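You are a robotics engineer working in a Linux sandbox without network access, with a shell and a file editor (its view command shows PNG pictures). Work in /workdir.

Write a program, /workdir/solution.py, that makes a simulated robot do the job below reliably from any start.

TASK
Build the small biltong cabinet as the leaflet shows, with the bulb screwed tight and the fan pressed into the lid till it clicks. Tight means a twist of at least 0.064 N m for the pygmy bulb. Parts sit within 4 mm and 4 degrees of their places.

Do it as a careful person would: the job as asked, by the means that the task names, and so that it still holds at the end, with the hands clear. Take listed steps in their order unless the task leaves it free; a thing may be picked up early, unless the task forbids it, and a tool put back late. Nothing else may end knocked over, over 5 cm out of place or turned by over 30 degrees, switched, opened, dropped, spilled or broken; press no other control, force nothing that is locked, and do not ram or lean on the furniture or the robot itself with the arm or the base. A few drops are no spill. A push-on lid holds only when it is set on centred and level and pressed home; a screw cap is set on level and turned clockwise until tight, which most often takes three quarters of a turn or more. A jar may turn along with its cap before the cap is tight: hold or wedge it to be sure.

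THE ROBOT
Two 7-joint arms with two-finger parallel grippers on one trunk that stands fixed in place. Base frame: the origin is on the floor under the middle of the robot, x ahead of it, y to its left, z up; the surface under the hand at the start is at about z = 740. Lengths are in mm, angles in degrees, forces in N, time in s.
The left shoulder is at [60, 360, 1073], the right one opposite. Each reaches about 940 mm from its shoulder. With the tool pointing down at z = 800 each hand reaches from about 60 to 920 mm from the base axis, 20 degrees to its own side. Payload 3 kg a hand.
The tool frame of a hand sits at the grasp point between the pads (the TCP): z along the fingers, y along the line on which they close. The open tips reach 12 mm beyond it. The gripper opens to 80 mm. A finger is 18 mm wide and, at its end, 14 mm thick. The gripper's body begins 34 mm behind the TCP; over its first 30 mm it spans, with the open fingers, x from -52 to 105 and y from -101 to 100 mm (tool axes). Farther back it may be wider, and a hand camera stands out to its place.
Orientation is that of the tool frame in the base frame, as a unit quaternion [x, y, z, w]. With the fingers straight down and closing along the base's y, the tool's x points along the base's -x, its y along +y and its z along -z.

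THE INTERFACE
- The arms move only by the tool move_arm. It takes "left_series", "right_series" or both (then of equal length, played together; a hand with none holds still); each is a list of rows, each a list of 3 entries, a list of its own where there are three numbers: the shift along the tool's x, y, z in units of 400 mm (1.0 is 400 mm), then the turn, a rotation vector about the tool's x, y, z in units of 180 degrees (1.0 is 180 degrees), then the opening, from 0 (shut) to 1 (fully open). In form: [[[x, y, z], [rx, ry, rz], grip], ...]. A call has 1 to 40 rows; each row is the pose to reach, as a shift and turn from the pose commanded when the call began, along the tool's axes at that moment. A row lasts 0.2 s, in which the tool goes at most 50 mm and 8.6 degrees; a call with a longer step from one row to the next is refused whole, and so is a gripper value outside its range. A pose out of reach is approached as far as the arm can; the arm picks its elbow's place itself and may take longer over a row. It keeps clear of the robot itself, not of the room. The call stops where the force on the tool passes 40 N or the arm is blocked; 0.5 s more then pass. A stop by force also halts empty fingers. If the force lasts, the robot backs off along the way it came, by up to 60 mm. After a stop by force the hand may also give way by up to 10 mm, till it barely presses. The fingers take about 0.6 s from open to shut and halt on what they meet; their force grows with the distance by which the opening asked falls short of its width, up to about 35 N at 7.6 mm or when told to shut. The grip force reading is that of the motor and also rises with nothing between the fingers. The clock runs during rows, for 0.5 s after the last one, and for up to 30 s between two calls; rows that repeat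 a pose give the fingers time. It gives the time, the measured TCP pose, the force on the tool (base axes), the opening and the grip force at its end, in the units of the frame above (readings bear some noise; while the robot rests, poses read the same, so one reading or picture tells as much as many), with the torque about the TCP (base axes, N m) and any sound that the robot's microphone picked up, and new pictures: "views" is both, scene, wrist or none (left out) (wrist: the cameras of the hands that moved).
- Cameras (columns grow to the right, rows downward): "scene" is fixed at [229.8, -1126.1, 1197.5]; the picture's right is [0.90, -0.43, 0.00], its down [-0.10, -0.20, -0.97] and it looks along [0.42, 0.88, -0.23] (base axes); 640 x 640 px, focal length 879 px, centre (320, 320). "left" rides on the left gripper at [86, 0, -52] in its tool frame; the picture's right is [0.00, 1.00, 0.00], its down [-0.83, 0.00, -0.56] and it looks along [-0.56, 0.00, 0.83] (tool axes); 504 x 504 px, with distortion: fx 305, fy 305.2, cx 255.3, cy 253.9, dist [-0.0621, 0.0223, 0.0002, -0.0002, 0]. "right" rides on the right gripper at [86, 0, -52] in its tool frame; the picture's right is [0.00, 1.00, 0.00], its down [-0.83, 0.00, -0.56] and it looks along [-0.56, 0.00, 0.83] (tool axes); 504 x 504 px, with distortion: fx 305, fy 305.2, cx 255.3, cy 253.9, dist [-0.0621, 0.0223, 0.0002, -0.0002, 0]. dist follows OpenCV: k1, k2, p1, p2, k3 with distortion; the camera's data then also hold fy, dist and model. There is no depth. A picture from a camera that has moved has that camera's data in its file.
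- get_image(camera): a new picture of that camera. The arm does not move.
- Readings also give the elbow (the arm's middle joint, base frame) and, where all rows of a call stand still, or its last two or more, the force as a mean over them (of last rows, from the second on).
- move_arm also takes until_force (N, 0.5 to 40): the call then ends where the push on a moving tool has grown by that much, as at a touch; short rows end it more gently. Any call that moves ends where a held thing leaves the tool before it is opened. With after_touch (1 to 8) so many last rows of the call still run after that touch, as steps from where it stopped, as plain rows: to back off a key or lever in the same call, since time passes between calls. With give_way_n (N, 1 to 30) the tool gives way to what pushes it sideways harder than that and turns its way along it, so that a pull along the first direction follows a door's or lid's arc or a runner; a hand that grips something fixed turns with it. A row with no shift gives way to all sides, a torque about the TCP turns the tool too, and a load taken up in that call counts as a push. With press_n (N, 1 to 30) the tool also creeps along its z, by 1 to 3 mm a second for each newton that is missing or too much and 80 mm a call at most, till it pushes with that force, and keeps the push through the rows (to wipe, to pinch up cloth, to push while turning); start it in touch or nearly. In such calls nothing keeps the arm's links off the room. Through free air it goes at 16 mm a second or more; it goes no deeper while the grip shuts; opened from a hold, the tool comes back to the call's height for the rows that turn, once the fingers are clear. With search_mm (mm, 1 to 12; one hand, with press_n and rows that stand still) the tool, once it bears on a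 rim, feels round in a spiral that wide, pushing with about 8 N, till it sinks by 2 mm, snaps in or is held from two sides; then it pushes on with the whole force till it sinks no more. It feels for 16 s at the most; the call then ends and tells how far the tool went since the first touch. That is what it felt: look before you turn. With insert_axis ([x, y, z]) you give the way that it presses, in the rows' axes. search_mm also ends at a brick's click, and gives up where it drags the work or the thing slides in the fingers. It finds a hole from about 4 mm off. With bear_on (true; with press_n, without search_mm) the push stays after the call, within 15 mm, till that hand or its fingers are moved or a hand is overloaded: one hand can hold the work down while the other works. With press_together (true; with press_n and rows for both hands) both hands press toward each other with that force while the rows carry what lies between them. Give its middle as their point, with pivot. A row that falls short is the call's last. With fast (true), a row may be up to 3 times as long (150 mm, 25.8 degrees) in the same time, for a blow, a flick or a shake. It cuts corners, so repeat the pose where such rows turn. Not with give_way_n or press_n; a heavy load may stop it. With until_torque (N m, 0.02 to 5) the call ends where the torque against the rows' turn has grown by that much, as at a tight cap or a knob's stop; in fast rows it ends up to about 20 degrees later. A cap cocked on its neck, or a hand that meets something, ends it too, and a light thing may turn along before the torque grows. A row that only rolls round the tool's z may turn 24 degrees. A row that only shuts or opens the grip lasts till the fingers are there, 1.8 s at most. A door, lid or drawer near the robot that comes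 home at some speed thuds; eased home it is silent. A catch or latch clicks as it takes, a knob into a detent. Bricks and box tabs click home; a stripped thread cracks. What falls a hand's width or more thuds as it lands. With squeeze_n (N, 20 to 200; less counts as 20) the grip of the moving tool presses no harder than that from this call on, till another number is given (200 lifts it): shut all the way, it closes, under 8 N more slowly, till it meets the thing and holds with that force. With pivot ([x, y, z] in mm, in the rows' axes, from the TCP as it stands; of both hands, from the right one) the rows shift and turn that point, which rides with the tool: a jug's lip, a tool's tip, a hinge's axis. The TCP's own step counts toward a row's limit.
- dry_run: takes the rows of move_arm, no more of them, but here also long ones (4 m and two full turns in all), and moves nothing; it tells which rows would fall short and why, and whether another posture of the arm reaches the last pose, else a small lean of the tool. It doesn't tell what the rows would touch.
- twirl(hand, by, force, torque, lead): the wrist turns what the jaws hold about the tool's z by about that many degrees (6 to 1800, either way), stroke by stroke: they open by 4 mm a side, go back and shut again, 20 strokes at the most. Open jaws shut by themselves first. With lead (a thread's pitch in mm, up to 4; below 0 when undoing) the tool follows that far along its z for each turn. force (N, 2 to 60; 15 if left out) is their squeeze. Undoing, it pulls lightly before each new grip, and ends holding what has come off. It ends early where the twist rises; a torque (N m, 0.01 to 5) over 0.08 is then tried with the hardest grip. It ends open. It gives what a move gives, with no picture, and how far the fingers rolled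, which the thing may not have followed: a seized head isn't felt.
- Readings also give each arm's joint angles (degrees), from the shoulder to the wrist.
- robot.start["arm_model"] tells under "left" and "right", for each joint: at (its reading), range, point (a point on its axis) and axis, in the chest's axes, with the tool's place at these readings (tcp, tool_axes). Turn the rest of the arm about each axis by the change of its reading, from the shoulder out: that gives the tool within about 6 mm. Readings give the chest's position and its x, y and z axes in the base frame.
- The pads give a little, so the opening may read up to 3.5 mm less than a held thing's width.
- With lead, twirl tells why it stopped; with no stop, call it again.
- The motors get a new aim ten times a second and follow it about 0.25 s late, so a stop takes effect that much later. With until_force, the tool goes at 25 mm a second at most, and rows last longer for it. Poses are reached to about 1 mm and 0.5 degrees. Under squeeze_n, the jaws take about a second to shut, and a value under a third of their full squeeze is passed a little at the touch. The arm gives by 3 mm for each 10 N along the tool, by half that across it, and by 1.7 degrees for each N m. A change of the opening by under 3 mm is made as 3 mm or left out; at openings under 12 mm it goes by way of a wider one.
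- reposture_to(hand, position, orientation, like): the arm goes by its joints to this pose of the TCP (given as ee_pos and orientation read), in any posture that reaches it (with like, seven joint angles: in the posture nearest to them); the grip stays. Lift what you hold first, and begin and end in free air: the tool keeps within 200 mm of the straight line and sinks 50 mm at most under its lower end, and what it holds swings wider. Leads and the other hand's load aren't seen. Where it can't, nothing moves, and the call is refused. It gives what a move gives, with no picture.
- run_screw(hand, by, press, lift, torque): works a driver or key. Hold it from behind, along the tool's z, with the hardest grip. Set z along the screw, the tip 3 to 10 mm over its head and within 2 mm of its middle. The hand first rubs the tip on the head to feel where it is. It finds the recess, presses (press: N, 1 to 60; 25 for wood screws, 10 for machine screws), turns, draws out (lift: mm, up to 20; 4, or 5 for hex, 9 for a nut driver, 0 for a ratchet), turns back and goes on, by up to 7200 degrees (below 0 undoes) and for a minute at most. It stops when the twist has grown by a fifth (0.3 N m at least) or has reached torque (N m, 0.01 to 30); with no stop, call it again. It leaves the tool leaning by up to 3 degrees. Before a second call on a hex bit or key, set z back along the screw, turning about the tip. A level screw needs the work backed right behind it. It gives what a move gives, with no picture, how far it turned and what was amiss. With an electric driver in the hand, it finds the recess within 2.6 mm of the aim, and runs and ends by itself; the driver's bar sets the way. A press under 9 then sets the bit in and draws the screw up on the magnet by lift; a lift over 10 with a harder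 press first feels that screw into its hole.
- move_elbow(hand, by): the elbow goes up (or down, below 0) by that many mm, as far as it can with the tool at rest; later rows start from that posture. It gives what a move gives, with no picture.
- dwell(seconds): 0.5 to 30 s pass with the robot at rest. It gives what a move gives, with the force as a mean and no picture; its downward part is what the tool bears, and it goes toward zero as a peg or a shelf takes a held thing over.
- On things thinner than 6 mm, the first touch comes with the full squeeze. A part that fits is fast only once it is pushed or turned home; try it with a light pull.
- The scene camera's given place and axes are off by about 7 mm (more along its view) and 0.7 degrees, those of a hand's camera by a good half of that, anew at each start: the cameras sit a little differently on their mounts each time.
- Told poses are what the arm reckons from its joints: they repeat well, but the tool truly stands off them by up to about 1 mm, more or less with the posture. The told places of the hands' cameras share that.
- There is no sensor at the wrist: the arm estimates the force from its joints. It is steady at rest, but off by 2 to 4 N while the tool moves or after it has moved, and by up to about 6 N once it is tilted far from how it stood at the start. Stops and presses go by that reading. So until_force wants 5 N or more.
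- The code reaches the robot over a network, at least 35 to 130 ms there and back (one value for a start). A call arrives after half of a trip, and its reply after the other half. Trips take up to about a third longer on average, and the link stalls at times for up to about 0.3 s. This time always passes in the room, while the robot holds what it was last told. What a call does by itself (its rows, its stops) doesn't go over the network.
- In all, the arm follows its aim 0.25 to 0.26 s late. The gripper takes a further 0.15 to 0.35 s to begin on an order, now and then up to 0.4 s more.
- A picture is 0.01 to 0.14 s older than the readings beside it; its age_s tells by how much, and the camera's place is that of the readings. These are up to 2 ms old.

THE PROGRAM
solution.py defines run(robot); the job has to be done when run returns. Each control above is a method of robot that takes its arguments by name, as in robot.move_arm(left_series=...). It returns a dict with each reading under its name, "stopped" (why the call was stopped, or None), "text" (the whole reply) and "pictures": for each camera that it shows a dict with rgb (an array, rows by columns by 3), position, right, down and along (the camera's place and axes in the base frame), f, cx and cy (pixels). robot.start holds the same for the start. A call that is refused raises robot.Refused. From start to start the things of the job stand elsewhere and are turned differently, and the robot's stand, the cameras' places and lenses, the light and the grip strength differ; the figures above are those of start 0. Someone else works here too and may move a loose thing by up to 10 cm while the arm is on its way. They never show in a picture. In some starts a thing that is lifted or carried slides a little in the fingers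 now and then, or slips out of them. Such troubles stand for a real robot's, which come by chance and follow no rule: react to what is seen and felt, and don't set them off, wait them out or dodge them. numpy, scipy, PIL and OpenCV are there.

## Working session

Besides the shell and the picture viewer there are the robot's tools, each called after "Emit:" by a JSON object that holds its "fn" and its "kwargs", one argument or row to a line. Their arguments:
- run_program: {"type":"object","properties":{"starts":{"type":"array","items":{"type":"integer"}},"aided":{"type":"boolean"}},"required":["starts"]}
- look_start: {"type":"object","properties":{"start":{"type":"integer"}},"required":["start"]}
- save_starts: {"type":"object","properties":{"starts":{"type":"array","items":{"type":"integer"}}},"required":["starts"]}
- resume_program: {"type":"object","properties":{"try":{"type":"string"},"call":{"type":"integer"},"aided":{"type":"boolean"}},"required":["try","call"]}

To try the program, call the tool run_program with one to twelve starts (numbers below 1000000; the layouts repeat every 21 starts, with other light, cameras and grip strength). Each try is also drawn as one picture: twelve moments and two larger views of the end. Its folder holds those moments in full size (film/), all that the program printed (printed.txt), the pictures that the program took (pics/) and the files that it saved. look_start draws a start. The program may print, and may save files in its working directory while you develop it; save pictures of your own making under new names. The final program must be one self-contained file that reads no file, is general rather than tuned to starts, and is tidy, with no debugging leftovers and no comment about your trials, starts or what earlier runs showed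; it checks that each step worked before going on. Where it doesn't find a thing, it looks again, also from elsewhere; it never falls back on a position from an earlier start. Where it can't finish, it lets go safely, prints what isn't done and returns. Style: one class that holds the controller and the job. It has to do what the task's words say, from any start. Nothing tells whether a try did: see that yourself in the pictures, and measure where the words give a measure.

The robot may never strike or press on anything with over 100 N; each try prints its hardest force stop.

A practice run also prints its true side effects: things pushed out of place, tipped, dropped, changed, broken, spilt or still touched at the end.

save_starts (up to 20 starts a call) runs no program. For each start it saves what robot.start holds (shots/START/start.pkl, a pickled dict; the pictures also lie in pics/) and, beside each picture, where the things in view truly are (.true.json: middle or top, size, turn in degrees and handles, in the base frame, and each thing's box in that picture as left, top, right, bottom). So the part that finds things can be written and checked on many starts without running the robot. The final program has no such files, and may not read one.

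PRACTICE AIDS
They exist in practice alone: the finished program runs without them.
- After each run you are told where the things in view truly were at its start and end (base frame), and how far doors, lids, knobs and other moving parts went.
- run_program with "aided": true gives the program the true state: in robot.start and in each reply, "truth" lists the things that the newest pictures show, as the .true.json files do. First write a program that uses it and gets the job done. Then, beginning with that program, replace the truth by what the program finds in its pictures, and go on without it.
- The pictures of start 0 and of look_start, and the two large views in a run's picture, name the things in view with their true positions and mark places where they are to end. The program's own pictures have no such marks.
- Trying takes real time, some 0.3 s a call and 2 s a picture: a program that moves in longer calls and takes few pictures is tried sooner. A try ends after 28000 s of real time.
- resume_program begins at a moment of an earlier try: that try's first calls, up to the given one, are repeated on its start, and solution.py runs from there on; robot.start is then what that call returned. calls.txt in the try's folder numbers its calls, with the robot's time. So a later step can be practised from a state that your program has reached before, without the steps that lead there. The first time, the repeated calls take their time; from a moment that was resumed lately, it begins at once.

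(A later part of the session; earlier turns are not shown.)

```bash
cd /workdir; sed -n 401,800p src/5_job.py
```

```text
    def see_load(self, view):
        """Measure how the load lies in the fingers. The further it seems to have moved, the clearer that must be."""
        load, part, fits = self.load, self.load.part, []
        for guess, leeway, doubt in self.panel_guesses(view) if "panel" in part.name else self.slide_guesses():
            spread = np.array(part.play) * (1, 1, leeway, 1, leeway, 1)
            pose, quality = self.fit([view], part, guess, spread, view.tool @ load.pivot)
            fits.append((quality - doubt, pose))
        quality, pose = max(fits, key=lambda fit: fit[0])
        if quality > PLAUSIBLE:
            load.held = inv(view.tool) @ pose
        return quality > PLAUSIBLE

    def slide_guesses(self):
        """Where the load may have slid to, how loosely that is known, and how much it is doubted."""
        part = self.load.part
        return [(self.raised(self.load_pose(), -slide), leeway, doubt)
                for slide, leeway, doubt in ((0, 1, 0), (5, 2.5, 0.05), (12, 2.5, 0.06), (19, 3.5, 0.07))
                if slide < part.bulk[:, 2].max() - part.grip[1] + 15]

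    def panel_guesses(self, view):
        """Where a held panel may have slid or swung to. Seen edge on, only the taper of its long edges tells."""
        part, pose, pivot = self.load.part, self.load_pose(), view.tool @ self.load.pivot
        sights = [(view, self.moved(pose, part.shape[np.abs(part.shape[:, 2, 1]) > 0.9]), view.gripper, True)]
        slid, swung = np.r_[0, 0.5, 25, 0.2, 0, 0.3, np.zeros(6)], np.r_[0, 0.5, 4, 0.2, 15, 0.3, np.zeros(6)]
        guesses = [(pose, 1, 0)]
        for spread, k, least, starts in ((slid, 2, 2, (0, -12, -24)), (swung, 4, SWUNG, (0, -8, 8))):
            for start in starts:
                x = self.refine(sights, pivot, spread, (5, 4, 3, 2, 2, 1.5, 1.5), start * np.eye(12)[k])
                if abs(x[k]) > least:
                    guess = pivot @ self.frame((0, 0, x[2]), (0, x[4], 0)) @ inv(pivot) @ pose
                    guesses.append((guess, 1, 0.03 * (abs(x[2]) > SLID) + 0.03 * (abs(x[4]) > SWUNG)))
        return guesses

    def has_shifted(self):
        """Whether the load was seen to slide or turn in the fingers since it was gripped."""
        shift = inv(self.load.pivot) @ self.load.held @ inv(self.load.true_grip) @ self.load.pivot
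        return abs(shift[2, 3]) > SLID or norm(self.turn_of(shift)) > SWUNG

    def load_pose(self):
        return self.tool[self.load.hand] @ self.load.held

    def height_over(self, seat):
        return self.load_pose()[2, 3] - seat[2, 3]

    def sink(self, seat, height, force, step=1.5):
        """Lower the load to a height over its seat. Tells whether it touched something on the way."""
        hand, drop = self.load.hand, self.height_over(seat) - height
        return drop > 0 and self.move(hand, self.raised(self.tool[hand], -drop), step, until_force=force)

    def let_go(self):
        """Open, draw the fingers off, and rise to where the camera sees the part. Till then it counts as astray."""
        hand, part, sideways = self.load.hand, self.load.part, self.load.spare
        self.lost[part.name], self.load = self.load_pose(), None
        self.set_jaws(hand, part.jaws[1])
        if sideways:
            self.go(hand, self.tool[hand] @ self.frame((0, 0, -part.size[1] - 15)), 12)
        self.go(hand, self.raised(self.tool[hand], 35), 12)
        self.go(hand, self.in_reach(hand, self.raised(self.tool[hand], self.standoff(part) - 35)))
        del self.lost[part.name]

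    def lower_to(self, place):
        """Carry the load to a place and lower it till it rests. Tells whether it got all the way down."""
        load = self.load
        self.travel(load.hand, self.raised(place, 40) @ inv(load.held))
        self.see_load(self.look(load.hand))
        self.go(load.hand, self.raised(place, 40) @ inv(load.held), 15)
        for force in (7, 12):
            self.sink(place, 12, force, 4) or self.sink(place, -10, force)
            if self.height_over(place) < 12:
                return True
        return False

    def put_down(self, spot):
        """Stand the load at a spot of the table. Tells its pose."""
        place = self.easiest_turn(self.frame((*spot, TABLE)))
        if not self.lower_to(place):
            raise RuntimeError(f"something is in the way of the {self.load.part.name}")
        self.let_go()
        return place

    def free_hands(self):
        """Put a load down: back where it stood, in its rack or socket, or on free table and as upright as may be."""
        if not self.load:
            return
        part, origin = self.load.part, self.load.origin
        homes = [pose for rack, pose in self.racks if rack is part.rack and part.name != "post" and self.is_vacant(part, pose)]
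        if part.name == "bulb":
            homes = [self.raised(self.cabinet, STEPS[0][1][2] + part.stop)]
        place = self.easiest([turned for home in (homes if origin is None else [origin]) for turned in self.turns(home)])
        for tilt in part.tilts:
            place = self.easiest(*self.free_places(tilt)) if place is None else place
        if place is None:
            raise RuntimeError(f"there is no room for the {part.name}")
        stands = self.lower_to(place) and place[2, 2] > 0.99
        self.let_go()
        if stands:
            self.loose.append((part, place))
        else:
            self.lost[part.name] = place

    def free_places(self, tilt):
        """Poses of the load on free table, tilted so that the hand leans less, and what speaks against each."""
        part, tool = self.load.part, inv(self.load.held)
        rest = min((self.frame(turn=tool[:3, 1] * turn) for turn in (tilt, -tilt)), key=lambda rest: (rest @ tool)[2, 2])
        bulk = self.apply(rest, part.bulk)
        rest = self.frame((*-bulk.mean(0)[:2], TABLE - bulk[:, 2].min())) @ rest
        points = self.obstacles(self.things() + self.racks)
        places, costs = [], []
        for spot in np.mgrid[575:900:30, -240:660:30, :1].reshape(3, -1).T:
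            gap = norm((points - spot)[:, :2], axis=1).min() - np.ptp(bulk[:, :2], axis=0).max() / 2
            far = self.overreach(part.hands[0], self.frame(spot + (0, 0, TABLE + part.grip[1])) @ FINGERS_DOWN) > -15
            for yaw in range(0, 360, 20) if gap > 12 else ():
                places.append(self.frame(spot, (0, 0, yaw)) @ rest)
                costs.append(0.03 * norm((spot - self.load_pose()[:3, 3])[:2]) + max(0, 50 - gap) + 60 * far)
        return places, costs

    def easiest(self, places, costs=0):
        """Of the places for the load, the one that suits the arm best; None if it has no room or reach at any."""
        load, points = self.load, self.obstacles(self.things() + self.racks)
        tools = [place @ inv(load.held) for place in places]
        costs = np.add([self.strain(load.hand, tool, load.part.heading) for tool in tools], costs)
        roomy = (k for k in np.argsort(costs) if costs[k] < np.inf and self.room(load.hand, tools[k], points) > 4)
        return next((places[k] for k in islice(roomy, 80) if self.gets_to(load.hand, self.raised(tools[k], -20))), None)

    def turns(self, place):
        """The ways round in which the load fits a place."""
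        return [place @ self.frame(turn=(0, 0, turn)) for turn in range(0, 360, self.load.part.symmetry or 10)]

    def easiest_turn(self, place):
        easiest = self.easiest(self.turns(place))
        if easiest is None:
            raise RuntimeError(f"the {self.load.part.name} can't be brought to its place as it is held")
        return easiest

    # ------------------------------------------------------------------ fitting a part

    def between_supports(self, view, part, seat):
        """A seat, corrected by where the two posts or panels that take the part's ends truly stand."""
        kind, support = ("end panel", "end panel") if part.name == "rod" else ("post", "post top")
        poses = [pose for other, pose in self.things() if other.name == kind]
        poses = sorted(poses, key=lambda pose: norm(pose[:2, 3] - seat[:2, 3]))[:2]
        shifts = []
        for pose in poses:
            found, quality = self.fit([view], self.parts[support], pose, (2, 2, 0, 0, 0, 0))
            shifts.append((found - pose)[:3, 3] * (quality > 0.8 * self.parts[support].sure))
        span = poses[1][:3, 3] - poses[0][:3, 3]
        turn = np.degrees(np.cross(span, shifts[1] - shifts[0])[2] / (span @ span))
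        return self.frame(np.mean(shifts, axis=0)) @ seat @ self.frame(turn=(0, 0, turn))

    def inspect(self, place):
        """Carry the load to where the camera sees both it and the cabinet; measure both, and tell the seat."""
        load = self.load
        outward, up = load.part.overlook
        for _ in range(3):
            aside = self.frame(outward * self.unit(place[:3, 3] * (1, 1, 0)) + (0, 0, up))
            self.travel(load.hand, self.cabinet @ aside @ place @ inv(load.held))
            view = self.look(load.hand)
            if not self.see_load(view) and load.part.name == "bulb":
                raise RuntimeError("the bulb is askew in the fingers")
            if load.part.name == "lid":
                return self.cabinet @ place
            if self.see_cabinet(view):
                if load.part.name in ("end panel", "clear panel", "rod"):
                    return self.between_supports(view, load.part, self.cabinet @ place)
                return self.cabinet @ place
            self.find_cabinet(load.hand)
        raise RuntimeError("the cabinet is hidden")

    def line_up(self, seat):
        """Bring the load true over its seat. Each correction ends going down, as the insertion will."""
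        hand, part = self.load.hand, self.load.part
        over = self.raised(seat, part.rim + HOVER)
        self.go(hand, self.raised(over, max(0, self.height_over(over))) @ inv(self.load.held))
        self.go(hand, self.raised(over, 3) @ inv(self.load.held), 20)
        ends = np.array([(-1, 0, 0), (1, 0, 0)]) * part.size[0] * (part.symmetry > 0)
        for attempt in range(6):
            pose = self.load_pose()
            turn = self.turn_of(over @ inv(pose))
            if attempt and np.abs(self.apply(over, ends) - self.apply(pose, ends))[:, :2].max() < part.tolerance:
                return
            turn *= np.abs(turn) > (0.35, 0.35, 0.1 if part.symmetry else 5)
            goal = self.frame(over[:3, 3], turn) @ self.frame(-pose[:3, 3]) @ self.tool[hand]
            self.play(hand, [self.raised(goal, height) for height in (6, 10, 7, 4, 2, 0)])

    def engages(self, seat):
        """Lower the load past the rim of its seat. Tells whether it went in."""
        load, part, is_panel = self.load, self.load.part, "panel" in self.load.part.name
        depth = 9 if is_panel else max(6, 0.55 * (part.rim - part.stop))
        touched = self.sink(seat, part.rim - depth, 7)
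        over = self.height_over(seat) - part.rim
        caught = over > 3.5 - depth
        if touched and caught:  # the touch tells better than the eye how low it hangs in the fingers
            load.held = inv(self.tool[load.hand]) @ self.raised(self.load_pose(), -over)
        if is_panel and not caught:  # caught by one corner, it gives way without a push
            before = load.held
            self.see_load(self.look(load.hand))
            caught = norm(self.turn_of(inv(before) @ load.held)) > SWUNG
            load.held = load.held if caught else before
        return not caught

    def slides_home(self, seat):
        """Lower an engaged load, with more force where it sticks. Tells whether it came to rest in its seat."""
        part = self.load.part
        for force in (8, 12, 18):
            touched = self.sink(seat, part.stop + 12, force, 4) or self.sink(seat, part.stop - 15, force)
            if self.height_over(seat) < part.stop + 3.5:
                return touched
        return self.height_over(seat) < part.rim / 2

    def approach(self, seat):
        """Carry the load towards its seat by the way on which a fall would do the least harm."""
        load, route = self.load, []
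        if "panel" in load.part.name and load.origin is not None:
            lengthwise = seat if load.part.name == "clear panel" else self.load_pose()  # so it can't roll off the edge
            route = zip(LANE, (self.load_pose(), lengthwise))
        elif load.part.name == "post" and self.missing_in_cabinet("post") == len(SOCKETS):
            route = [(BYPASS, seat)]
        elif load.part.name == "rod":  # crosswise, it bridges the cabinet
            crosswise = self.easiest_turn(self.raised(seat, 50) @ self.frame(turn=(0, 0, 90)))
            route = [(RAMP, crosswise), (self.cabinet[:2, 3], crosswise)]
        for spot, pose in route:
            goal = self.frame((*spot, TABLE), self.turn_of(pose)) @ inv(load.held)
            self.cross(load.hand, goal, self.tool[load.hand][2, 3])

    def square_up(self):
        """Stand a panel on the table between loosened fingers and grip it anew: then it is level, at a known height."""
        load, hand, part = self.load, self.load.hand, self.load.part
        place = self.frame((*STAND, TABLE), (0, 0, self.yaw_of(self.load_pose())))
        self.lower_to(place)
        self.load = None
        self.set_jaws(hand, 12)
        self.move(hand, place @ inv(load.true_grip), 5)
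        self.set_jaws(hand, 0)
        self.load, load.held = load, inv(self.tool[hand]) @ place
        self.go(hand, self.raised(self.tool[hand], 55))
        view = self.look(hand)
        pose, quality = self.fit([view], part, self.load_pose(), (12, 0.5, 1.5, 0.2, 0, 0.3))
        load.held = load.true_grip = inv(view.tool) @ pose if quality > PLAUSIBLE else load.held

    def set_in(self, place):
        """Set the load into its place, aiming anew and a little aside after each miss. Tells the seat."""
        hand, part, is_panel = self.load.hand, self.load.part, "panel" in self.load.part.name
        place = inv(self.cabinet) @ self.easiest_turn(self.cabinet @ place)
        self.approach(self.cabinet @ place)
        if is_panel:
            self.see_load(self.look(hand))
        for attempt, aside in enumerate(ASIDES):
            in_doubt = attempt % 3 == 0 if attempt else self.load.origin is None
            if is_panel and (in_doubt or self.has_shifted()):
                self.square_up()
            seat = self.inspect(place)
            if is_panel and self.has_shifted():
                continue
            self.line_up(seat @ self.frame(1.5 * part.tolerance * np.array((*aside, 0))))
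            if self.engages(seat) and self.slides_home(seat):
                return seat
            self.go(hand, self.raised(self.tool[hand], part.rim + 15 - self.height_over(seat)), 10)
        raise RuntimeError(f"the {part.name} doesn't go in")

    def screw_tight(self):
        """Turn the bulb in till a twist well over the one asked for no longer moves it."""
        load = self.load
        self.play(load.hand, [self.tool[load.hand]] * 3, press_n=6)
        self.load, tight = None, 0
        for _ in range(6):
            reply = self.call("twirl", hand=load.hand, by=90 if tight else 720, force=15, torque=0.15, lead=2.8)
            tight = tight + 1 if "rose to the torque" in reply["text"] else 0
            if tight == 2 or "on nothing" in reply["text"]:
                break
        self.load = load
        return tight == 2

    def press_till_click(self, seat):
        for force in (14, 22, 30):
            if not self.clicked():
                self.sink(seat, -14, force)

    def clicked(self):
        return "snap" in self.sounds or "click" in self.sounds

    def press_from_above(self, hand, part, pose, force):
        """Push a part that stands in its place down with the shut fingertips."""
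        self.set_jaws(hand, 0)
        above = self.frame(self.apply(pose, (0, 0, part.top + 22))) @ self.attitude(self.split(hand, self.tool[hand])[5])
        self.fly(hand, self.raised(above, 20))
        self.move(hand, self.raised(above, -32), 1.5, until_force=force)
        self.go(hand, self.in_reach(hand, self.raised(above, self.standoff(part) - 30)), 20)
        self.set_jaws(hand, part.jaws[1])

    def examine(self, hand, part, seat):
        """Look at a part that was let go, from more sides if it seems amiss: its pose, and how far off that is."""
        fits, place = [], inv(self.cabinet) @ seat
        for turn in (0, 60, -60):
            view = self.view_from(hand, self.apply(seat, (0, 0, part.top)), 250, turn) if turn else self.look(hand)
            if turn and part.name != "lid" and self.see_cabinet(view):
                seat = self.cabinet @ place
            pose, quality = self.fit([view], part, seat, (3, 3, 10, 1, 1, 3))
            offset = norm(self.apply(pose, part.bulk) - self.apply(seat, part.bulk), axis=1).mean()
            if quality > max(PLAUSIBLE, 0.6 * part.sure):
                if offset < 4:
                    return pose, offset
                fits.append((quality, pose, offset))
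        if not fits:
            self.lost[part.name] = seat
            raise RuntimeError(f"the {part.name} is not where it was put")
        return max(fits, key=lambda fit: fit[0])[1:]

    def install(self, part, place):
        """One of the leaflet's steps, checked by eye."""
        if part.name == "lid":
            self.find_cabinet(part.hands[0])
        self.fetch(part)
        hand, self.sounds = self.load.hand, ""
        seat = self.set_in(place)
        fast = True
        if part.name == "bulb":
            fast = self.screw_tight()
        if part.name == "fan":
            self.press_till_click(seat)
        self.let_go()
        if part.name == "fan":
            if not self.clicked():
                self.press_from_above(hand, part, seat, 30)
            fast = self.clicked()
        pose, offset = self.examine(hand, part, seat)
        if offset > 4 and part.top > 100:
            self.press_from_above(hand, part, pose, 15)
            pose, offset = self.examine(hand, part, seat)
        if offset > 4 or not fast:
            self.loose.append((part, pose))
            raise RuntimeError(f"the {part.name} doesn't sit right")
        self.built.append((part, place))

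    # ------------------------------------------------------------------ the job

    def clear_site(self, margin):
        """Put the fan aside if it lies within so much of the cabinet's site."""
        fan, site = self.parts["fan"], self.frame((*SITE, TABLE)) @ self.parts["base"].box
        if all(self.outside(site, pose[:3, 3]) < margin for part, pose in self.loose if part is fan):
            self.fetch(fan)
            self.loose.append((fan, self.put_down(SIDING)))

    def place_base(self):
        """Bring the base to the site, or back to it if someone has moved it."""
        base = self.parts["base"]
        if self.built:
            if norm(self.cabinet[:2, 3] - SITE) < 12 and abs(self.wrapped(self.yaw_of(self.cabinet), 180)) < 8:
                return
            self.loose.append((self.built.pop()[0], self.cabinet))
        self.fetch(base)
        self.cabinet = self.nearest_turn(base, self.put_down(SITE), np.eye(4))
        self.built.append((base, np.eye(4)))

    def attempt(self, action, *arguments):
        """Carry out a step; after a setback, start it afresh."""
        for remaining in (4, 3, 2, 1, 0):
            try:
                self.free_hands()
                return action(*arguments)
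            except RuntimeError as setback:
                print(f"Setback: {setback}.")
                if not remaining:
                    raise

    def withdraw(self):
        """Leave the hands empty and clear of the work, whatever has gone wrong."""
        for _ in range(3):
            try:
                self.free_hands()
                for hand in SHOULDER:
                    self.park(hand)
                return
            except RuntimeError as setback:
                print(f"Setback: {setback}.")
                if self.load:
                    self.move(self.load.hand, self.raised(self.tool[self.load.hand], -200), 4, until_force=7)
                    self.let_go()

    def build(self):
        try:
            self.survey()
            self.attempt(self.clear_site, 40)
            self.attempt(self.place_base)
            for hand in SHOULDER:
                self.attempt(self.calibrate, hand)
                self.attempt(self.place_base)
            for name, position, turn in STEPS:
                if name == "shield":
                    self.attempt(self.clear_site, 150)  # the hand needs that much room from here on
                self.attempt(self.install, self.parts[name], self.frame(position, (0, 0, turn)))
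            print("The cabinet is built.")
        except (RuntimeError, LookupError) as setback:
            left = (["base"] + [name for name, _, _ in STEPS])[len(self.built):]
            print(f"Stopped, as {setback}. Not done: {', '.join(left)}.")
        self.withdraw()


def run(robot):
    CabinetBuilder(robot).build()
```

```bash
cd /workdir; python3 dev/drops.py 043 2>&1 | head -60; grep -n "" runs/043_start89/log.txt | sed -n '/\[27[5-9]\]/,$p' | cut -c1-260 | head -150
```

```text
## 043_start84 The cabinet is built.
## 043_start85 The cabinet is built.
   post : Gl0/c2 pick failed Gl0/c0
## 043_start86    [591] SHORT move_arm [417.4, -399.1, 1053.3] [24.1, -37.3, -28.9, 1
   clear panel : Gl7/c40 REALSLIP FELL z748  v69c([873,526,831]|2)0.69T nograsp drag v75c([870,526,832]|0)0.67T Gl7/c34
## 043_start87 The cabinet is built.
   place_base () : Gl0/c0 pick failed v13c([726,172,759]|1)0.82T Gl0/c1 put([598,160,757]|0)0
## 043_start88 The cabinet is built.
   end panel : Gl0/c21 SQUARE put([620,460,824]|0)0
   fan : Gr0/c0 FELL z780  v91c([,563,-126,,755]|1)0.82T Gr1/c1
## 043_start89    [330] t=745 jaws 28 -> 28.1 [683.9 530.9 902. ]
   post : Gl0/c1 pick failed v50c([802,417,837]|0)0.61T Gl0/c0
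   end panel : Gl0/c20 REALSLIP FELL z748  v61c([687,547,831]|2)0.57T Gl4/c16 STOP stopped in row 4 (left hand): the force on the to !the hand met something on its way. put([688,547,831]|4)4 STOP stopped in row 5 (left hand): the force on the to !the hand met something on its way. put([688,547,831]|4)4 STOP stopped in row 4 (left hand): the force on the to !the hand met something on its way. put([688,547,831]|4)4 STOP stopped in ro
## 043_start90 The cabinet is built.
   post : Gl0/c2 pick failed Gl0/c0
## 043_start91 The cabinet is built.
   post : Gl0/c13 STOP stopped in row 3 (left hand): the force on the to !the hand met something on its way. put([803,354,843]|0)1 v51c([802,353,839]|0)0.66T Gl10/c47R put([785,270,837]|0)10 Gl0/c0
   fan : Gr0/c0 FELL z780  v102c([569,-77,754]|1)0.83T Gr1/c1
## 043_start92 The cabinet is built.
## 043_start93 The cabinet is built.
111:== [277] t=638 real=819 install end panel J [ 6 15  5] [  0 -33  -6]
112:   grasp end panel left [688.6 538.5 893.5   0.    0.   89.8] cost 20 over -146 dry 1
113:   v55 see_loose end panel q0.69 at [689.7 554.  748. ] d [1. 0. 0.] [0.  0.  0.2] 
114:   [284] t=653 jaws 0 -> 4.1 [689.3 538.1 893.4]
115:   [285] t=655 STOP stopped in row 5 (left hand): the held thing left the tool; the commanded pose is now the measured one [689.1, 538.3, 933.8] 0.0 
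116:   FELL end panel from [689.7 554.  748. ] bottom 748.0 [] scene
117:   FELL end panel from [689.7 554.  748. ] bottom 748.0 [] left
118:   [289] t=659 jaws 28 -> 28.1 [689.1 538.2 933.7]
119:Setback: the end panel slipped out of the fingers.
120:   v58 search_fallen end panel 18s 0.31([687,547,831]|2) 0.31([687,547,831]|2) 0.31([687,547,831]|2) 0.31([687,547,831]|2) truth set()
121:   v61 confirm ([687,547,831]|2) q 0.56 0.56 0.57 0.57 True ([687,547,831]|2) 
122:   grasp end panel left [682.2 532.1 892.1  -0.1  -4.2  90. ] cost 16 over -168 dry 1
123:   v62 see_loose end panel q0.53 at [694.4 546.2 747. ] d [ 1.5 -1.1  0. ] [ 0.   0.1 -1.6] 
124:   [323] t=734 jaws 0 -> 4.1 [684.7 531.  892.5]
125:   [324] t=736 STOP stopped in row 4 (left hand): the force on the tool passed its limit at 49 N (the readings are from after the stop); the [684.3, 531.0, 898.8] 4.1 
126:Setback: the hand met something on its way.
127:   lower_to end panel ([688,547,831]|4) tool [683. 531. 892.  -0.  -4.  88.]
128:   [325] t=737 STOP stopped in row 5 (left hand): the force on the tool passed its limit at 48 N (the readings are from after the stop); the [684.2, 531.1, 899.1] 4.1 
129:Setback: the hand met something on its way.
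130:   lower_to end panel ([688,547,831]|4) tool [683. 531. 892.  -0.  -4.  88.]
131:   [326] t=739 STOP stopped in row 4 (left hand): the force on the tool passed its limit at 46 N (the readings are from after the stop); the [683.6, 531.5, 901.8] 4.1 
132:Setback: the hand met something on its way.
133:   lower_to end panel ([688,547,831]|4) tool [683. 531. 892.  -0.  -4.  88.]
134:   [327] t=740 STOP stopped in row 4 (left hand): the force on the tool passed its limit at 49 N (the readings are from after the stop); the [683.5, 531.2, 902.2] 4.1 
135:Setback: the hand met something on its way.
136:Stopped, as the hand met something on its way. Not done: end panel, end panel, clear panel, clear panel, rod, rod, rod, lid, fan.
137:   lower_to end panel ([688,547,831]|4) tool [683. 531. 892.  -0.  -4.  88.]
138:   [328] t=742 STOP stopped in row 4 (left hand): the force on the tool passed its limit at 52 N (the readings are from after the stop); the [683.4, 531.0, 902.9] 4.1 
139:Setback: the hand met something on its way.
140:   [330] t=745 jaws 28 -> 28.1 [683.9 530.9 902. ]
```

```bash
cd /workdir; ls runs/043_start89 | head -30; cat dev/raw.py; python3 dev/raw.py 043_start89 500 v055 v056 v059 v060 v061 v062 2>&1 | tail -3; grep -n "end panel" runs/043_start89/printed.txt | head; cat runs/043_start89/calls.txt | sed -n '283,292p;318,332p' | cut -c1-250
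```

```text
calls.txt
drop287_scene.png
drop288_left.png
film
film.png
fits.pkl
log.txt
pics
printed.txt
solution.py
v001.pkl
v001.png
v002.pkl
v002.png
v003.pkl
v003.png
v004.pkl
v004.png
v005.pkl
v005.png
v006.pkl
v006.png
v007.pkl
v007.png
v008.pkl
v008.png
v009.pkl
v009.png
v010.pkl
v010.png
import sys,cv2,numpy as np
run=sys.argv[1]; size=int(sys.argv[2]); ims=[cv2.resize(cv2.imread(f'/workdir/runs/{run}/v{int(i):03d}.png'),(size,size)) for i in sys.argv[3:]]
while len(ims)%3: ims.append(ims[0]*0)
cv2.imwrite('/tmp/m.png',np.vstack([np.hstack(ims[i:i+3]) for i in range(0,len(ims),3)]))
    run=sys.argv[1]; size=int(sys.argv[2]); ims=[cv2.resize(cv2.imread(f'/workdir/runs/{run}/v{int(i):03d}.png'),(size,size)) for i in sys.argv[3:]]
                                                                                               ~~~^^^
ValueError: invalid literal for int() with base 10: 'v055'
1:Stopped, as the hand met something on its way. Not done: end panel, end panel, clear panel, clear panel, rod, rod, rod, lid, fan.
283 651.6 s move_arm
284 653.4 s move_arm
285 655.2 s move_arm
286 656.8 s dwell
287 657.0 s get_image
288 657.1 s get_image
289 658.8 s move_arm
290 660.5 s move_arm
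291 664.7 s move_arm
292 666.2 s move_arm
318 724.8 s move_arm
319 725.0 s get_image
320 726.5 s move_arm
321 729.8 s move_arm
322 732.8 s move_arm
323 734.4 s move_arm
324 735.8 s move_arm
325 737.3 s move_arm
326 738.8 s move_arm
327 740.2 s move_arm
328 741.6 s move_arm
329 742.9 s move_arm
330 745.0 s move_arm
331 746.6 s move_arm
332 748.0 s move_arm
```

```bash
cd /workdir; python3 dev/raw.py 043_start89 500 55 56 59 60 61 62; sed -n '1,200p' runs/043_start89/printed.txt | tail -30 | cut -c1-300
```

```text
Stopped, as the hand met something on its way. Not done: end panel, end panel, clear panel, clear panel, rod, rod, rod, lid, fan.
```

View /tmp/m.png

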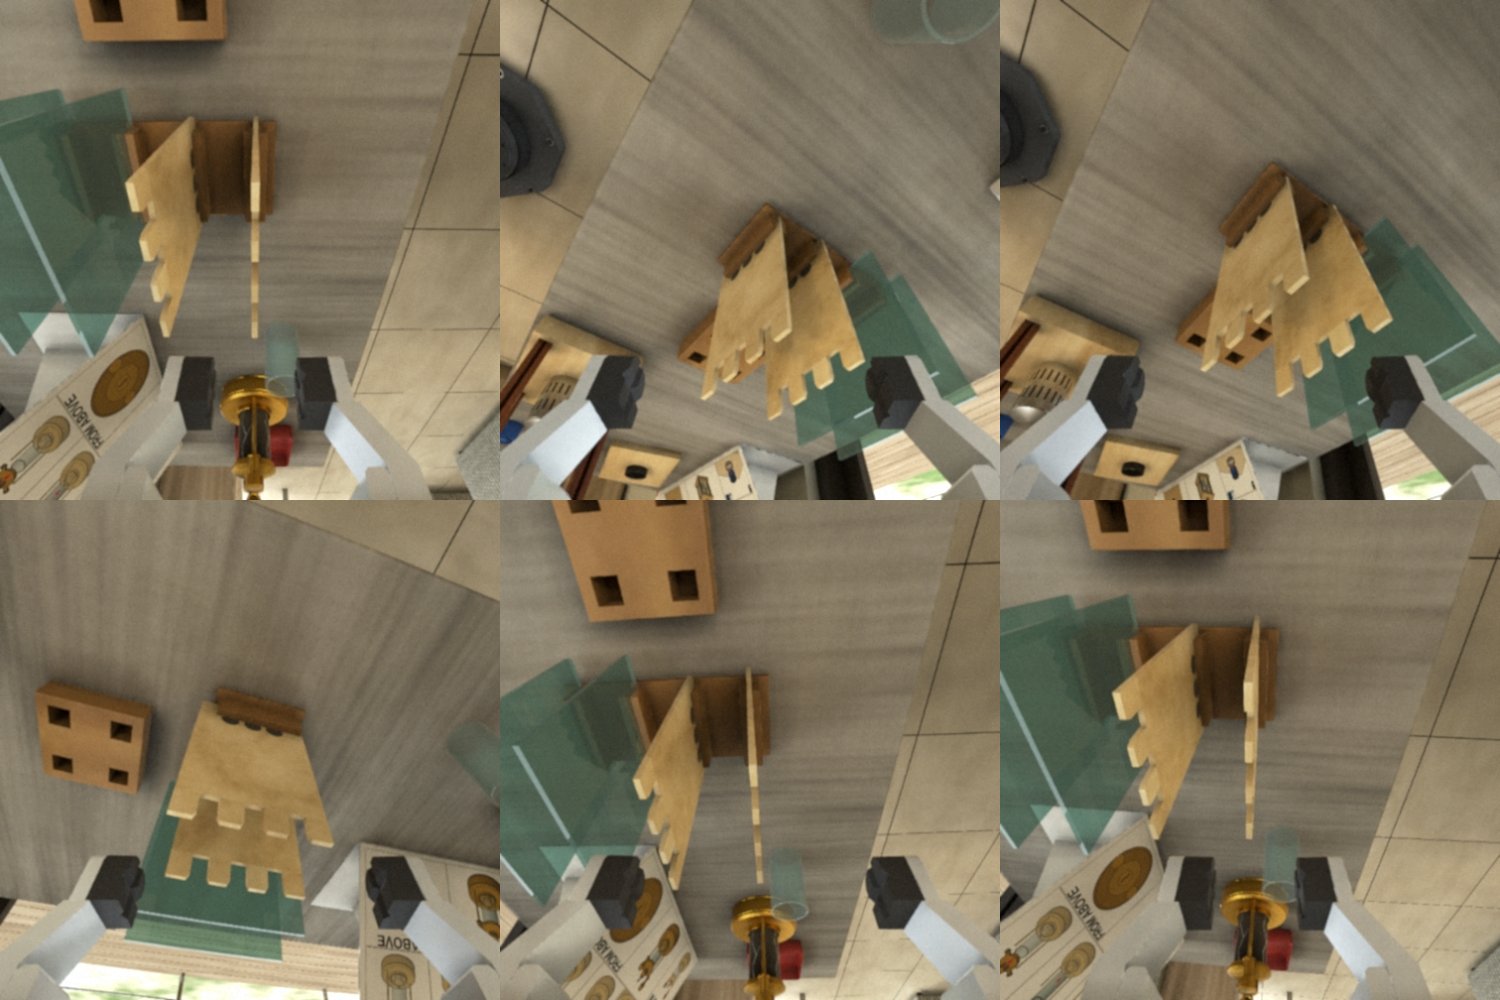

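```bash
cd /workdir; cat dev/mkexp.sh; cat dev/x4.py; cat dev/mk.sh; wc -l dev/harness*.py; grep -n "def " dev/harness*.py | head -60
```

```text
#!/bin/bash
# usage: mkexp.sh expfile [run:view]   builds solution.py = src + harness + state + experiment
cd /workdir; cat src/[1-5]_*.py dev/harness.py > solution.py
if [ -n "$2" ]; then python3 - "$2" >> solution.py <<'P'
import sys,pickle,base64,numpy as np
run,i=sys.argv[1].split(':'); d=pickle.load(open(f'/workdir/runs/{run}/v{int(i):03d}.pkl','rb'))
def L(x):
    if isinstance(x,np.ndarray): return ('A',x.tolist())
    if isinstance(x,dict): return {k:L(v) for k,v in x.items()}
    if isinstance(x,(list,tuple)): return [L(v) for v in x]
    if isinstance(x,np.generic): return x.item()
    return x
st={k:d.get(k) for k in('mount_error','greys','loose','built','cabinet','load','opening','racks','lost')}; st['mounts']={h:[np.mean(m,0)]*20 for h,m in d['mounts'].items()}
print('STATE=',repr(L(st))); print('call',d['call'],file=sys.stderr)
P
fi
cat dev/$1 >> solution.py; python3 -m py_compile solution.py
def run(robot):
    try:
        B=restore(robot); B.robot.verbose=260; B.fresh=True; part=B.parts['clear panel']; B.loose.append((part,B.lost.pop(part.name)))
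        for k in range(2):
            name,pos,turn=STEPS[len(B.built)-1]; part=B.parts[name]
            if k:
                f=B.fetch
                def fetch(p): f(p); B.load.origin=None
                B.fetch=fetch
            B.attempt(B.install,part,B.frame(pos,(0,0,turn)))
    except Exception: print(traceback.format_exc()[-500:])
#!/bin/bash
cd /workdir; cat src/[1-5]_*.py > solution.py
[ "$1" = final ] || cat dev/harness.py >> solution.py
python3 -m py_compile solution.py && wc -l solution.py
149 dev/harness.py
7:def log(*a): builtins.print(*a,file=open('log.txt','a'))
8:def print(*a):
14:    def __init__(s, r): s.r=r; s.start=r.start; s.Refused=r.Refused; s.n=0; s.truth=None; s.t=0; s.B=None; s.inhand=None; s.fuse=None; s.verbose=0; s.dry=0
15:    def __getattr__(s, k):
16:        def f(**kw):
56:    def look(s, hand):
62:    def vs(s, view, part, pose):
69:    def fit(s, views, part, pose, spread, pivot=None, slack=3):
79:    def see_load(s, view):
83:    def see_loose(s, view, part, pose):
85:    def scan(s, views, parts):
87:    def choose_grasp(s, part, pose, *a):
92:    def sink(s, seat, height, force, step=1.5):
96:    def set_jaws(s, hand, opening, **k):
98:    def line_up(s, seat):
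100:    def calibrate(s, hand):
102:    def tell(s, part, P): return f'({s.centre(part,P).round().astype(int)}|{np.degrees(np.arccos(np.clip(P[2,2],-1,1))):.0f})'.replace(' ',',')
103:    def search_fallen(s, views, part, floor):
106:    def fit_free(s, views, part, pose):
108:    def confirm(s, part, guess):
110:    def slide_out(s, part, pose):
112:    def square_up(s):
114:    def lower_to(s, place):
116:    def pick(s, way, pose):
122:    def engages(s, seat): s.robot.fuse=None; return super().engages(seat)
123:    def install(s, part, place):
126:    def attempt(s, action, *a):
130:def run(robot):
135:def A(x):
140:def restore(robot):
```

```bash
cd /workdir; grep -n "" runs/043_start91/log.txt | sed -n '/\[21[0-9]\]/,/\[29[0-9]\]/p' | cut -c1-220 | head -50; echo; grep -n -B12 -A12 "STOP" runs/043_start93/log.txt | cut -c1-220
```

```text
206-   lined up in 2 [-0.16, -0.25, 28.56] [-0.25, 0.1, -0.13]
207-   sink to 9.4 F7: 9.9 False [0.  0.2] [-1.0, -1.1, 0.1]
208-   sink to -15.0 F8: 0.2 True [ 0.4 -0.1] [-0.1, -1.3, 0.4]
209-   [462] t=991 jaws 18 -> 17.7 [564.2 141.1 930.1]
210-   v77 examine rod q0.39 at [565.2 161.4 928.7] d [ 0.7 -0.2  0.7] [ 0.  -0.9  0.2] 
211-   [467] REPOSTURE [67.0, 33.6, -31.4, 74.1, 17.4, 77.0, -53.5] -> [-28.2, -34.1, 20.8, 152.7, 13.3, 60.4, -17.2]
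212-   v78 see_cabinet frame q0.53 at [596.7 159.5 739.5] d [-0.  -0.4 -0.5] [ 0.  -0.   0.1] 
213-   v78 examine rod q0.71 at [565.3 161.2 927. ] d [ 0.9 -0.3 -0.9] [0.  0.4 0.2] 
214-== [470] t=1004 real=1206 install lid J [-70 -34  38] [11 34 44]
215-   v79 see_cabinet frame q0.53 at [596.5 159.7 740.1] d [-0.3  0.2  0.2] [0. 0. 0.] 
216-   grasp lid right [ 868.  -205.8  771.5    2.8  -14.7  190.8] cost 8 over -17 dry 1
217-   v80 see_loose lid q0.89 at [ 867.1 -204.8  740. ] d [-0.9  1.   0. ] [-0.   0.  -0.1] 
218:   [479] t=1023 STOP stopped in row 6 (right hand): the force on the tool passed its limit at 40 N (the readings are from after the stop); th [866.9, -205.3, 771.5] 80.0 
219-   v81 close_in lid q0.80 at [ 867.3 -204.8  739.9] d [ 0.2 -0.  -0.1] [ 0. -0. -0.] 
220-   [481] t=1025 jaws 0 -> 53.0 [ 866.8 -205.3  771.3]
221-   v82 see_load lid q 0.57 0.57 0.29 d [-0.1 -0.1  0.1] [0.1 0.9 0.1] 
222-   lined up in 2 [-0.12, 0.42, 15.65] [-0.05, 0.26, 0.02]
223-   sink to 2.0 F7: 1.9 False [-0.3  0.5] [-1.6, -1.4, -1.5]
224-   sink to -15.0 F8: -0.2 True [-1.1  0.7] [-1.3, -1.3, -1.1]
225-   [496] t=1055 jaws 80 -> 80.0 [596.2 159.7 968.2]
226-   v83 examine lid q0.70 at [596.1 160.9 938. ] d [-0.4  1.1  1. ] [-0.   0.1 -0.5] 
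227-== [499] t=1058 real=1255 install fan J [-69 -34  38] [14 38 46]
228-   grasp fan right [ 560. -150.  769.    0.   -0.   20.] cost 0 over -247 dry 1
229-   v84 see_loose fan q0.79 at [ 561.3 -149.1  740. ] d [1.3 0.9 0. ] [ 0.  0. -0.] 
230-   v85 close_in fan q0.68 at [ 562.1 -149.1  739. ] d [-0.7  0.4 -1. ] [-0. -0. -0.] 
```

```bash
cd /workdir; cat dev/harness.py | cut -c1-260
```

```text
# ---------------- dev harness
import pickle, time, traceback, sys, builtins
np.set_printoptions(precision=1, suppress=True, linewidth=220)
NAMES={'cabinet base':'base','pygmy bulb':'bulb','slotted drip shield':'shield','grooved post':'post','notched end panel':'end panel','clear wide panel':'clear panel','hanging rod':'rod','cabinet lid':'lid','blue fan':'fan'}
def log(*a): builtins.print(*a,file=open('log.txt','a'))
def print(*a):
    log(*a)
    if not str(a[0]).startswith('Setback'): builtins.print(*a)
DROP={}; UPTO=99; TMAX=3000; RNG=np.random.default_rng()
RANGE={'base':230,'bulb':300,'shield':400,'fan':260,'post':400,'end panel':720,'clear panel':800,'rod':560,'lid':680}
class Spy:
    def __init__(s, r): s.r=r; s.start=r.start; s.Refused=r.Refused; s.n=0; s.truth=None; s.t=0; s.B=None; s.inhand=None; s.fuse=None; s.verbose=0; s.dry=0
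    def __getattr__(s, k):
        def f(**kw):
            if k=='dry_run':
                rep=s.r.dry_run(**kw); s.n+=1; s.dry+=1; return rep
            L=s.B and s.B.load; cut=False
            if L and k=='move_arm' and s.fuse is not None and L.hand+'_series' in kw:
                rows=kw[L.hand+'_series']; P=np.array([[0,0,0]]+[r[0] for r in rows])*400; d=np.cumsum(norm(np.diff(P,axis=0),axis=1))
                if d[-1]<s.fuse: s.fuse-=d[-1]
                else:
                    i=max(0,int(np.argmax(d>=s.fuse))-1); rows=(rows+[rows[-1]]*3)[:min(40,i+4)]; s.fuse=None; cut=True
                    kw=dict(kw); kw[L.hand+'_series']=[[a,b,min(1,(L.part.jaws[0]+10)/80) if j>=i else g] for j,(a,b,g) in enumerate(rows)]
            rep=getattr(s.r,k)(**kw); s.n+=1; s.t=rep.get('t',s.t)
            if cut: rep=dict(rep,stopped='(rig) the held thing left the tool')
            if k=='get_image': s.truth=rep.get('truth')
            else:
                h='left' if 'left_series' in kw or kw.get('hand')=='left' else 'right'
                if rep.get('heard'): log(f'   [{s.n}] t={s.t:.0f} HEARD',rep['heard'])
                if rep['stopped'] and 'as much as was asked' not in rep['stopped'] and 'twist' not in rep['stopped']: log(f'   [{s.n}] t={s.t:.0f} STOP',rep['stopped'][:120],rep[h+'_ee_pos'],rep[h+'_gripper_width'],rep[h+'_joint angles'] if 'blocked' in rep['s
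                if kw.get('press_n',0) and len(kw[h+'_series'])>3: log('   drag',s.B.tool[h][:3,3],'->',rep[h+'_ee_pos'],rep[h+'_ft_force'],s.B.split(h,s.B.tool[h])[3:])
                if k=='twirl': log('   twirl',rep.get('fingers rolled'),rep[h+'_ee_pos'],(rep['stopped'] or '')[-30:])
                s.last=rep
                if k=='reposture_to': log(f'   [{s.n}] REPOSTURE',s.B.joints[h],'->',rep[h+'_joint angles'])
                if (k=='move_arm' and not rep['stopped'] and norm((s.B.tool[h]@np.r_[np.array(kw[h+'_series'][-1][0])*400,1])[:3]-rep[h+'_ee_pos'])>4 and not kw.get('press_n')): log(f'   [{s.n}] SHORT',k,rep[h+'_ee_pos'],rep[h+'_joint angles'],rep['text'][:s.v
            L=s.B and s.B.load
            if L and k!='get_image' and 'left the tool' in str(rep['stopped']):
                s.r.dwell(seconds=1); s.n+=1
                for cam in('scene',L.hand):
                    r2=s.r.get_image(camera=cam); s.n+=1
                    cv2.imwrite(f'drop{s.n}_{cam}.png',r2['pictures'][cam]['rgb'][:,:,::-1])
                    log('   FELL',L.part.name,'from',L.origin[:3,3],'bottom',s.B.load_pose()[2,3].round(),[(t['centre'],t['tilt']) for t in r2.get('truth',[]) if NAMES.get(t['name'])==L.part.name and all(norm(s.B.centre(p,P)-t['centre'])>15 for p,P in s.B.thin
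            elif L and rep.get('truth') and k!='get_image':
                T=s.B.frame(rep[L.hand+'_ee_pos'],Rotation.from_quat(rep[L.hand+'_orientation']).as_rotvec(degrees=True))
                tr=[t for t in rep['truth'] if NAMES.get(t['name'])==L.part.name]
                if tr:
                    t=min(tr,key=lambda t:norm(s.B.centre(L.part,T@L.held)-t['centre'])); c=s.B.apply(inv(T),t['centre'])
                    if not hasattr(L,'c'): L.c=c
                    if norm(c-L.c)>3: log(f"   [{s.n}] t={s.t:.0f} DRIFT {L.part.name}",c-L.c,'tilt',t['tilt'],'at',t['centre'],'tcp',T[:3,3],'w',rep[L.hand+'_gripper_width']); L.c=c
            return rep
        return f
class Dev(CabinetBuilder):
    nv=0; late=False
    def look(s, hand):
        if s.robot.t>TMAX and not s.late: s.late=True; raise LookupError('OUT OF TEST TIME')
        v=super().look(hand); s.nv+=1; v.id=s.nv; v.truth=s.robot.truth
        cv2.imwrite(f'v{v.id:03d}.png', v.rgb.astype(np.uint8)[:,:,::-1])
        pickle.dump(dict({k:x for k,x in vars(v).items() if k not in('rgb','chroma')},grey=s.grey[hand],mount_error=dict(s.mount_error),width=dict(s.width),loose=[(p.name,P) for p,P in s.loose],built=[(p.name,P) for p,P in s.built],cabinet=s.cabinet,load=s.loa
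        return v
    def vs(s, view, part, pose):
        n={'post top':'post'}.get(part.name,part.name)
        tr=[t for t in view.truth or [] if NAMES.get(t['name'])==n]
        if not tr: return ''
        zc={'base':28.5,'lid':16,'shield':38.5}.get(n,part.box[2,3]); c=s.apply(pose,(0,0,zc))
        t=min(tr,key=lambda t:norm(c-t['centre']))
        return f"err {c-t['centre']} tilt {t['tilt']}"+(f" dyaw {s.wrapped(s.yaw_of(pose)-t['yaw'],90):.1f}" if part.symmetry else '')
    def fit(s, views, part, pose, spread, pivot=None, slack=3):
        P,q=super().fit(views,part,pose,spread,pivot,slack); view=views[-1]
        who=sys._getframe(1).f_code.co_name
        if who=='attune': log('   pads q%.2f'%q,(P-pose)[:3,3]); return P,q
        if who=='fit_resting': who=sys._getframe(2).f_code.co_name
        pv=pose if pivot is None else pivot; d=inv(pv)@P@inv(pose)@pv
        pickle.dump((view.id,who,part.name,pose,spread,pivot,P,q),open('fits.pkl','ab'))
        if who=='see_load': s.qs.append(round(q,2))
        elif who not in('scan','search','<listcomp>','see_loose','search_fallen','fit_free','<genexpr>'): log(f'   v{view.id} {who} {part.name} q{q:.2f} at {P[:3,3]} d {d[:3,3]} {s.turn_of(d)}',s.vs(view,part,P))
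        return P,q
    def see_load(s, view):
        s.qs=[]; L=s.load; h=L.held
        try: return super().see_load(view)
        finally: d=inv(L.pivot)@L.held@inv(h)@L.pivot; log(f'   v{view.id} see_load {L.part.name} q',*s.qs,f'd {d[:3,3]} {s.turn_of(d)}',s.vs(view,L.part,view.tool@L.held))
    def see_loose(s, view, part, pose):
        P,q=super().see_loose(view,part,pose); log(f'   v{view.id} see_loose {part.name} q{q:.2f} at {P[:3,3]} d {(P-pose)[:3,3]} {s.turn_of(inv(pose)@P)}',s.vs(view,part,P)); return P,q
    def scan(s, views, parts):
        n=len(s.loose); super().scan(views,parts); log(f'   v{s.nv} scan:',*[f'{p.name}({P[0,3]:.0f},{P[1,3]:.0f},{P[2,3]:.0f})' for p,P in s.loose[n:]])
    def choose_grasp(s, part, pose, *a):
        w=super().choose_grasp(part,pose,*a)
        if w: st=s.split(w.hand,pose@w.tool); log(f'   grasp {part.name} {w.hand} {st} cost {w.cost:.0f} over {s.overreach(w.hand,pose@w.tool):.0f} dry {s.robot.dry}',*(['REGRIP',inv(w.held)[:3,3],s.split('left',inv(w.held))[3:5]] if w.spare else []))
        else: log('   no grasp',part.name,pose[:3,3])
        return w
    def sink(s, seat, height, force, step=1.5):
        h=super().sink(seat,height,force,step)
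        if step<4 or h: log(f'   sink to {height:.1f} F{force}: {s.height_over(seat):.1f}',h,(inv(seat)@s.load_pose())[:2,3],s.robot.last[s.load.hand+'_ft_force'])
        return h
    def set_jaws(s, hand, opening, **k):
        super().set_jaws(hand,opening,**k); log(f'   [{s.robot.n}] t={s.robot.t:.0f} jaws {opening} -> {s.width[hand]}',s.tool[hand][:3,3])
    def line_up(s, seat):
        n=s.robot.n; super().line_up(seat); d=inv(seat)@s.load_pose(); log(f'   lined up in {s.robot.n-n}',d[:3,3].round(2).tolist(),s.turn_of(d).round(2).tolist())
    def calibrate(s, hand):
        super().calibrate(hand); m=s.mount_error[hand]; log('   mount',hand,m[:3,3].round(2).tolist(),s.turn_of(m).round(2).tolist(),'cab',s.cabinet[:3,3],round(s.yaw_of(s.cabinet),2))
    def tell(s, part, P): return f'({s.centre(part,P).round().astype(int)}|{np.degrees(np.arccos(np.clip(P[2,2],-1,1))):.0f})'.replace(' ',',')
    def search_fallen(s, views, part, floor):
        t0=time.time(); H=super().search_fallen(views,part,floor); s.lastview=views[-1]
        log(f'   v{s.nv} search_fallen {part.name} {time.time()-t0:.0f}s',*[f'{q:.2f}{s.tell(part,P)}' for P,q in sorted(H,key=lambda h:-h[1])[:4]],'truth',{(*t['centre'],t['tilt']) for v in views for t in v.truth or [] if NAMES.get(t['name'])==part.name and t
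    def fit_free(s, views, part, pose):
        P,q=super().fit_free(views,part,pose); s.qs=getattr(s,'qs',[])+[round(q,2)]; s.lastview=views[-1]; return P,q
    def confirm(s, part, guess):
        s.qs=[]; r=super().confirm(part,guess); log(f'   v{s.nv} confirm {s.tell(part,guess)} q',*s.qs,r[0]>min(part.sure+0.06,0.58),s.tell(part,r[1]),s.vs(s.lastview,part,r[1])); return r
    def slide_out(s, part, pose):
        r=super().slide_out(part,pose); log(f'   [{s.robot.n}] t={s.robot.t:.0f} slid',s.tell(part,pose),'->',s.tell(part,s.lost[part.name]),r); return r
    def square_up(s):
        log('   SQUARE'); super().square_up()
    def lower_to(s, place):
        L=s.load; log(f'   lower_to {L.part.name} {s.tell(L.part,place)} tool',s.split(L.hand,place@inv(L.held)).round()); return super().lower_to(place)
    def pick(s, way, pose):
        n=way.part.name; s.robot.fuse=None
        if RNG.random()<DROP.get(n,0)*(1 if s.fresh else 0.0): s.robot.fuse=RNG.uniform(10,RANGE[n]+250*(n=='fan' and len(s.built)>10)); log('   FUSE',n,round(s.robot.fuse))
        r=super().pick(way,pose); s.fresh=s.fresh and not r
        if not r: log('   pick failed')
        return r
    def engages(s, seat): s.robot.fuse=None; return super().engages(seat)
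    def install(s, part, place):
        if len(s.built)>=UPTO: raise LookupError('END OF TEST')
        return super().install(part,place)
    def attempt(s, action, *a):
        s.fresh=True
        log(f'== [{s.robot.n}] t={s.robot.t:.0f} real={time.time()-T0:.0f}',action.__name__,a and getattr(a[0],'name',a[0]),'J',*[np.round(j[:3]).astype(int) for j in s.joints.values()])
        return super().attempt(action,*a)
def run(robot):
    global T0; T0=time.time()
    try:
        R=Spy(robot); R.B=Dev(R); R.B.build()
    except Exception: print(traceback.format_exc()[-600:])
def A(x):
    if isinstance(x,tuple): return np.array(x[1])
    if isinstance(x,dict): return {k:A(v) for k,v in x.items()}
    if isinstance(x,list): return [A(v) for v in x]
    return x
def restore(robot):
    global T0; T0=time.time(); R=Spy(robot); st=dict(robot.start)
    if not st.get('pictures') or len(st['pictures'])<3: st['pictures']={h:robot.get_image(camera=h)['pictures'][h] for h in SHOULDER}
    R.start=st; B=R.B=Dev(R)
    if 'STATE' in globals():
        d=A(STATE); B.mount_error=d['mount_error']; B.grey={h:np.float32(g) for h,g in d['greys'].items()}; B.mounts=d['mounts']; B.cabinet=d['cabinet']; B.opening=d['opening']
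        B.loose=[(B.parts[n],P) for n,P in d['loose']]; B.built=[(B.parts[n],P) for n,P in d['built']]
        B.load=d['load'] and SimpleNamespace(**dict(d['load'],part=B.parts[d['load']['part']]))
        if hasattr(B,'racks'): B.racks=[(B.parts[n].rack,P) for n,P in d['racks']] if d['racks'] else [(p.rack,P) for p,P in B.loose if p.rest]+[(B.parts['post'].rack,B.frame((x,y,746))) for x in (738,802) for y in (353,417)]; B.lost=d.get('lost') or {}
    return B
```

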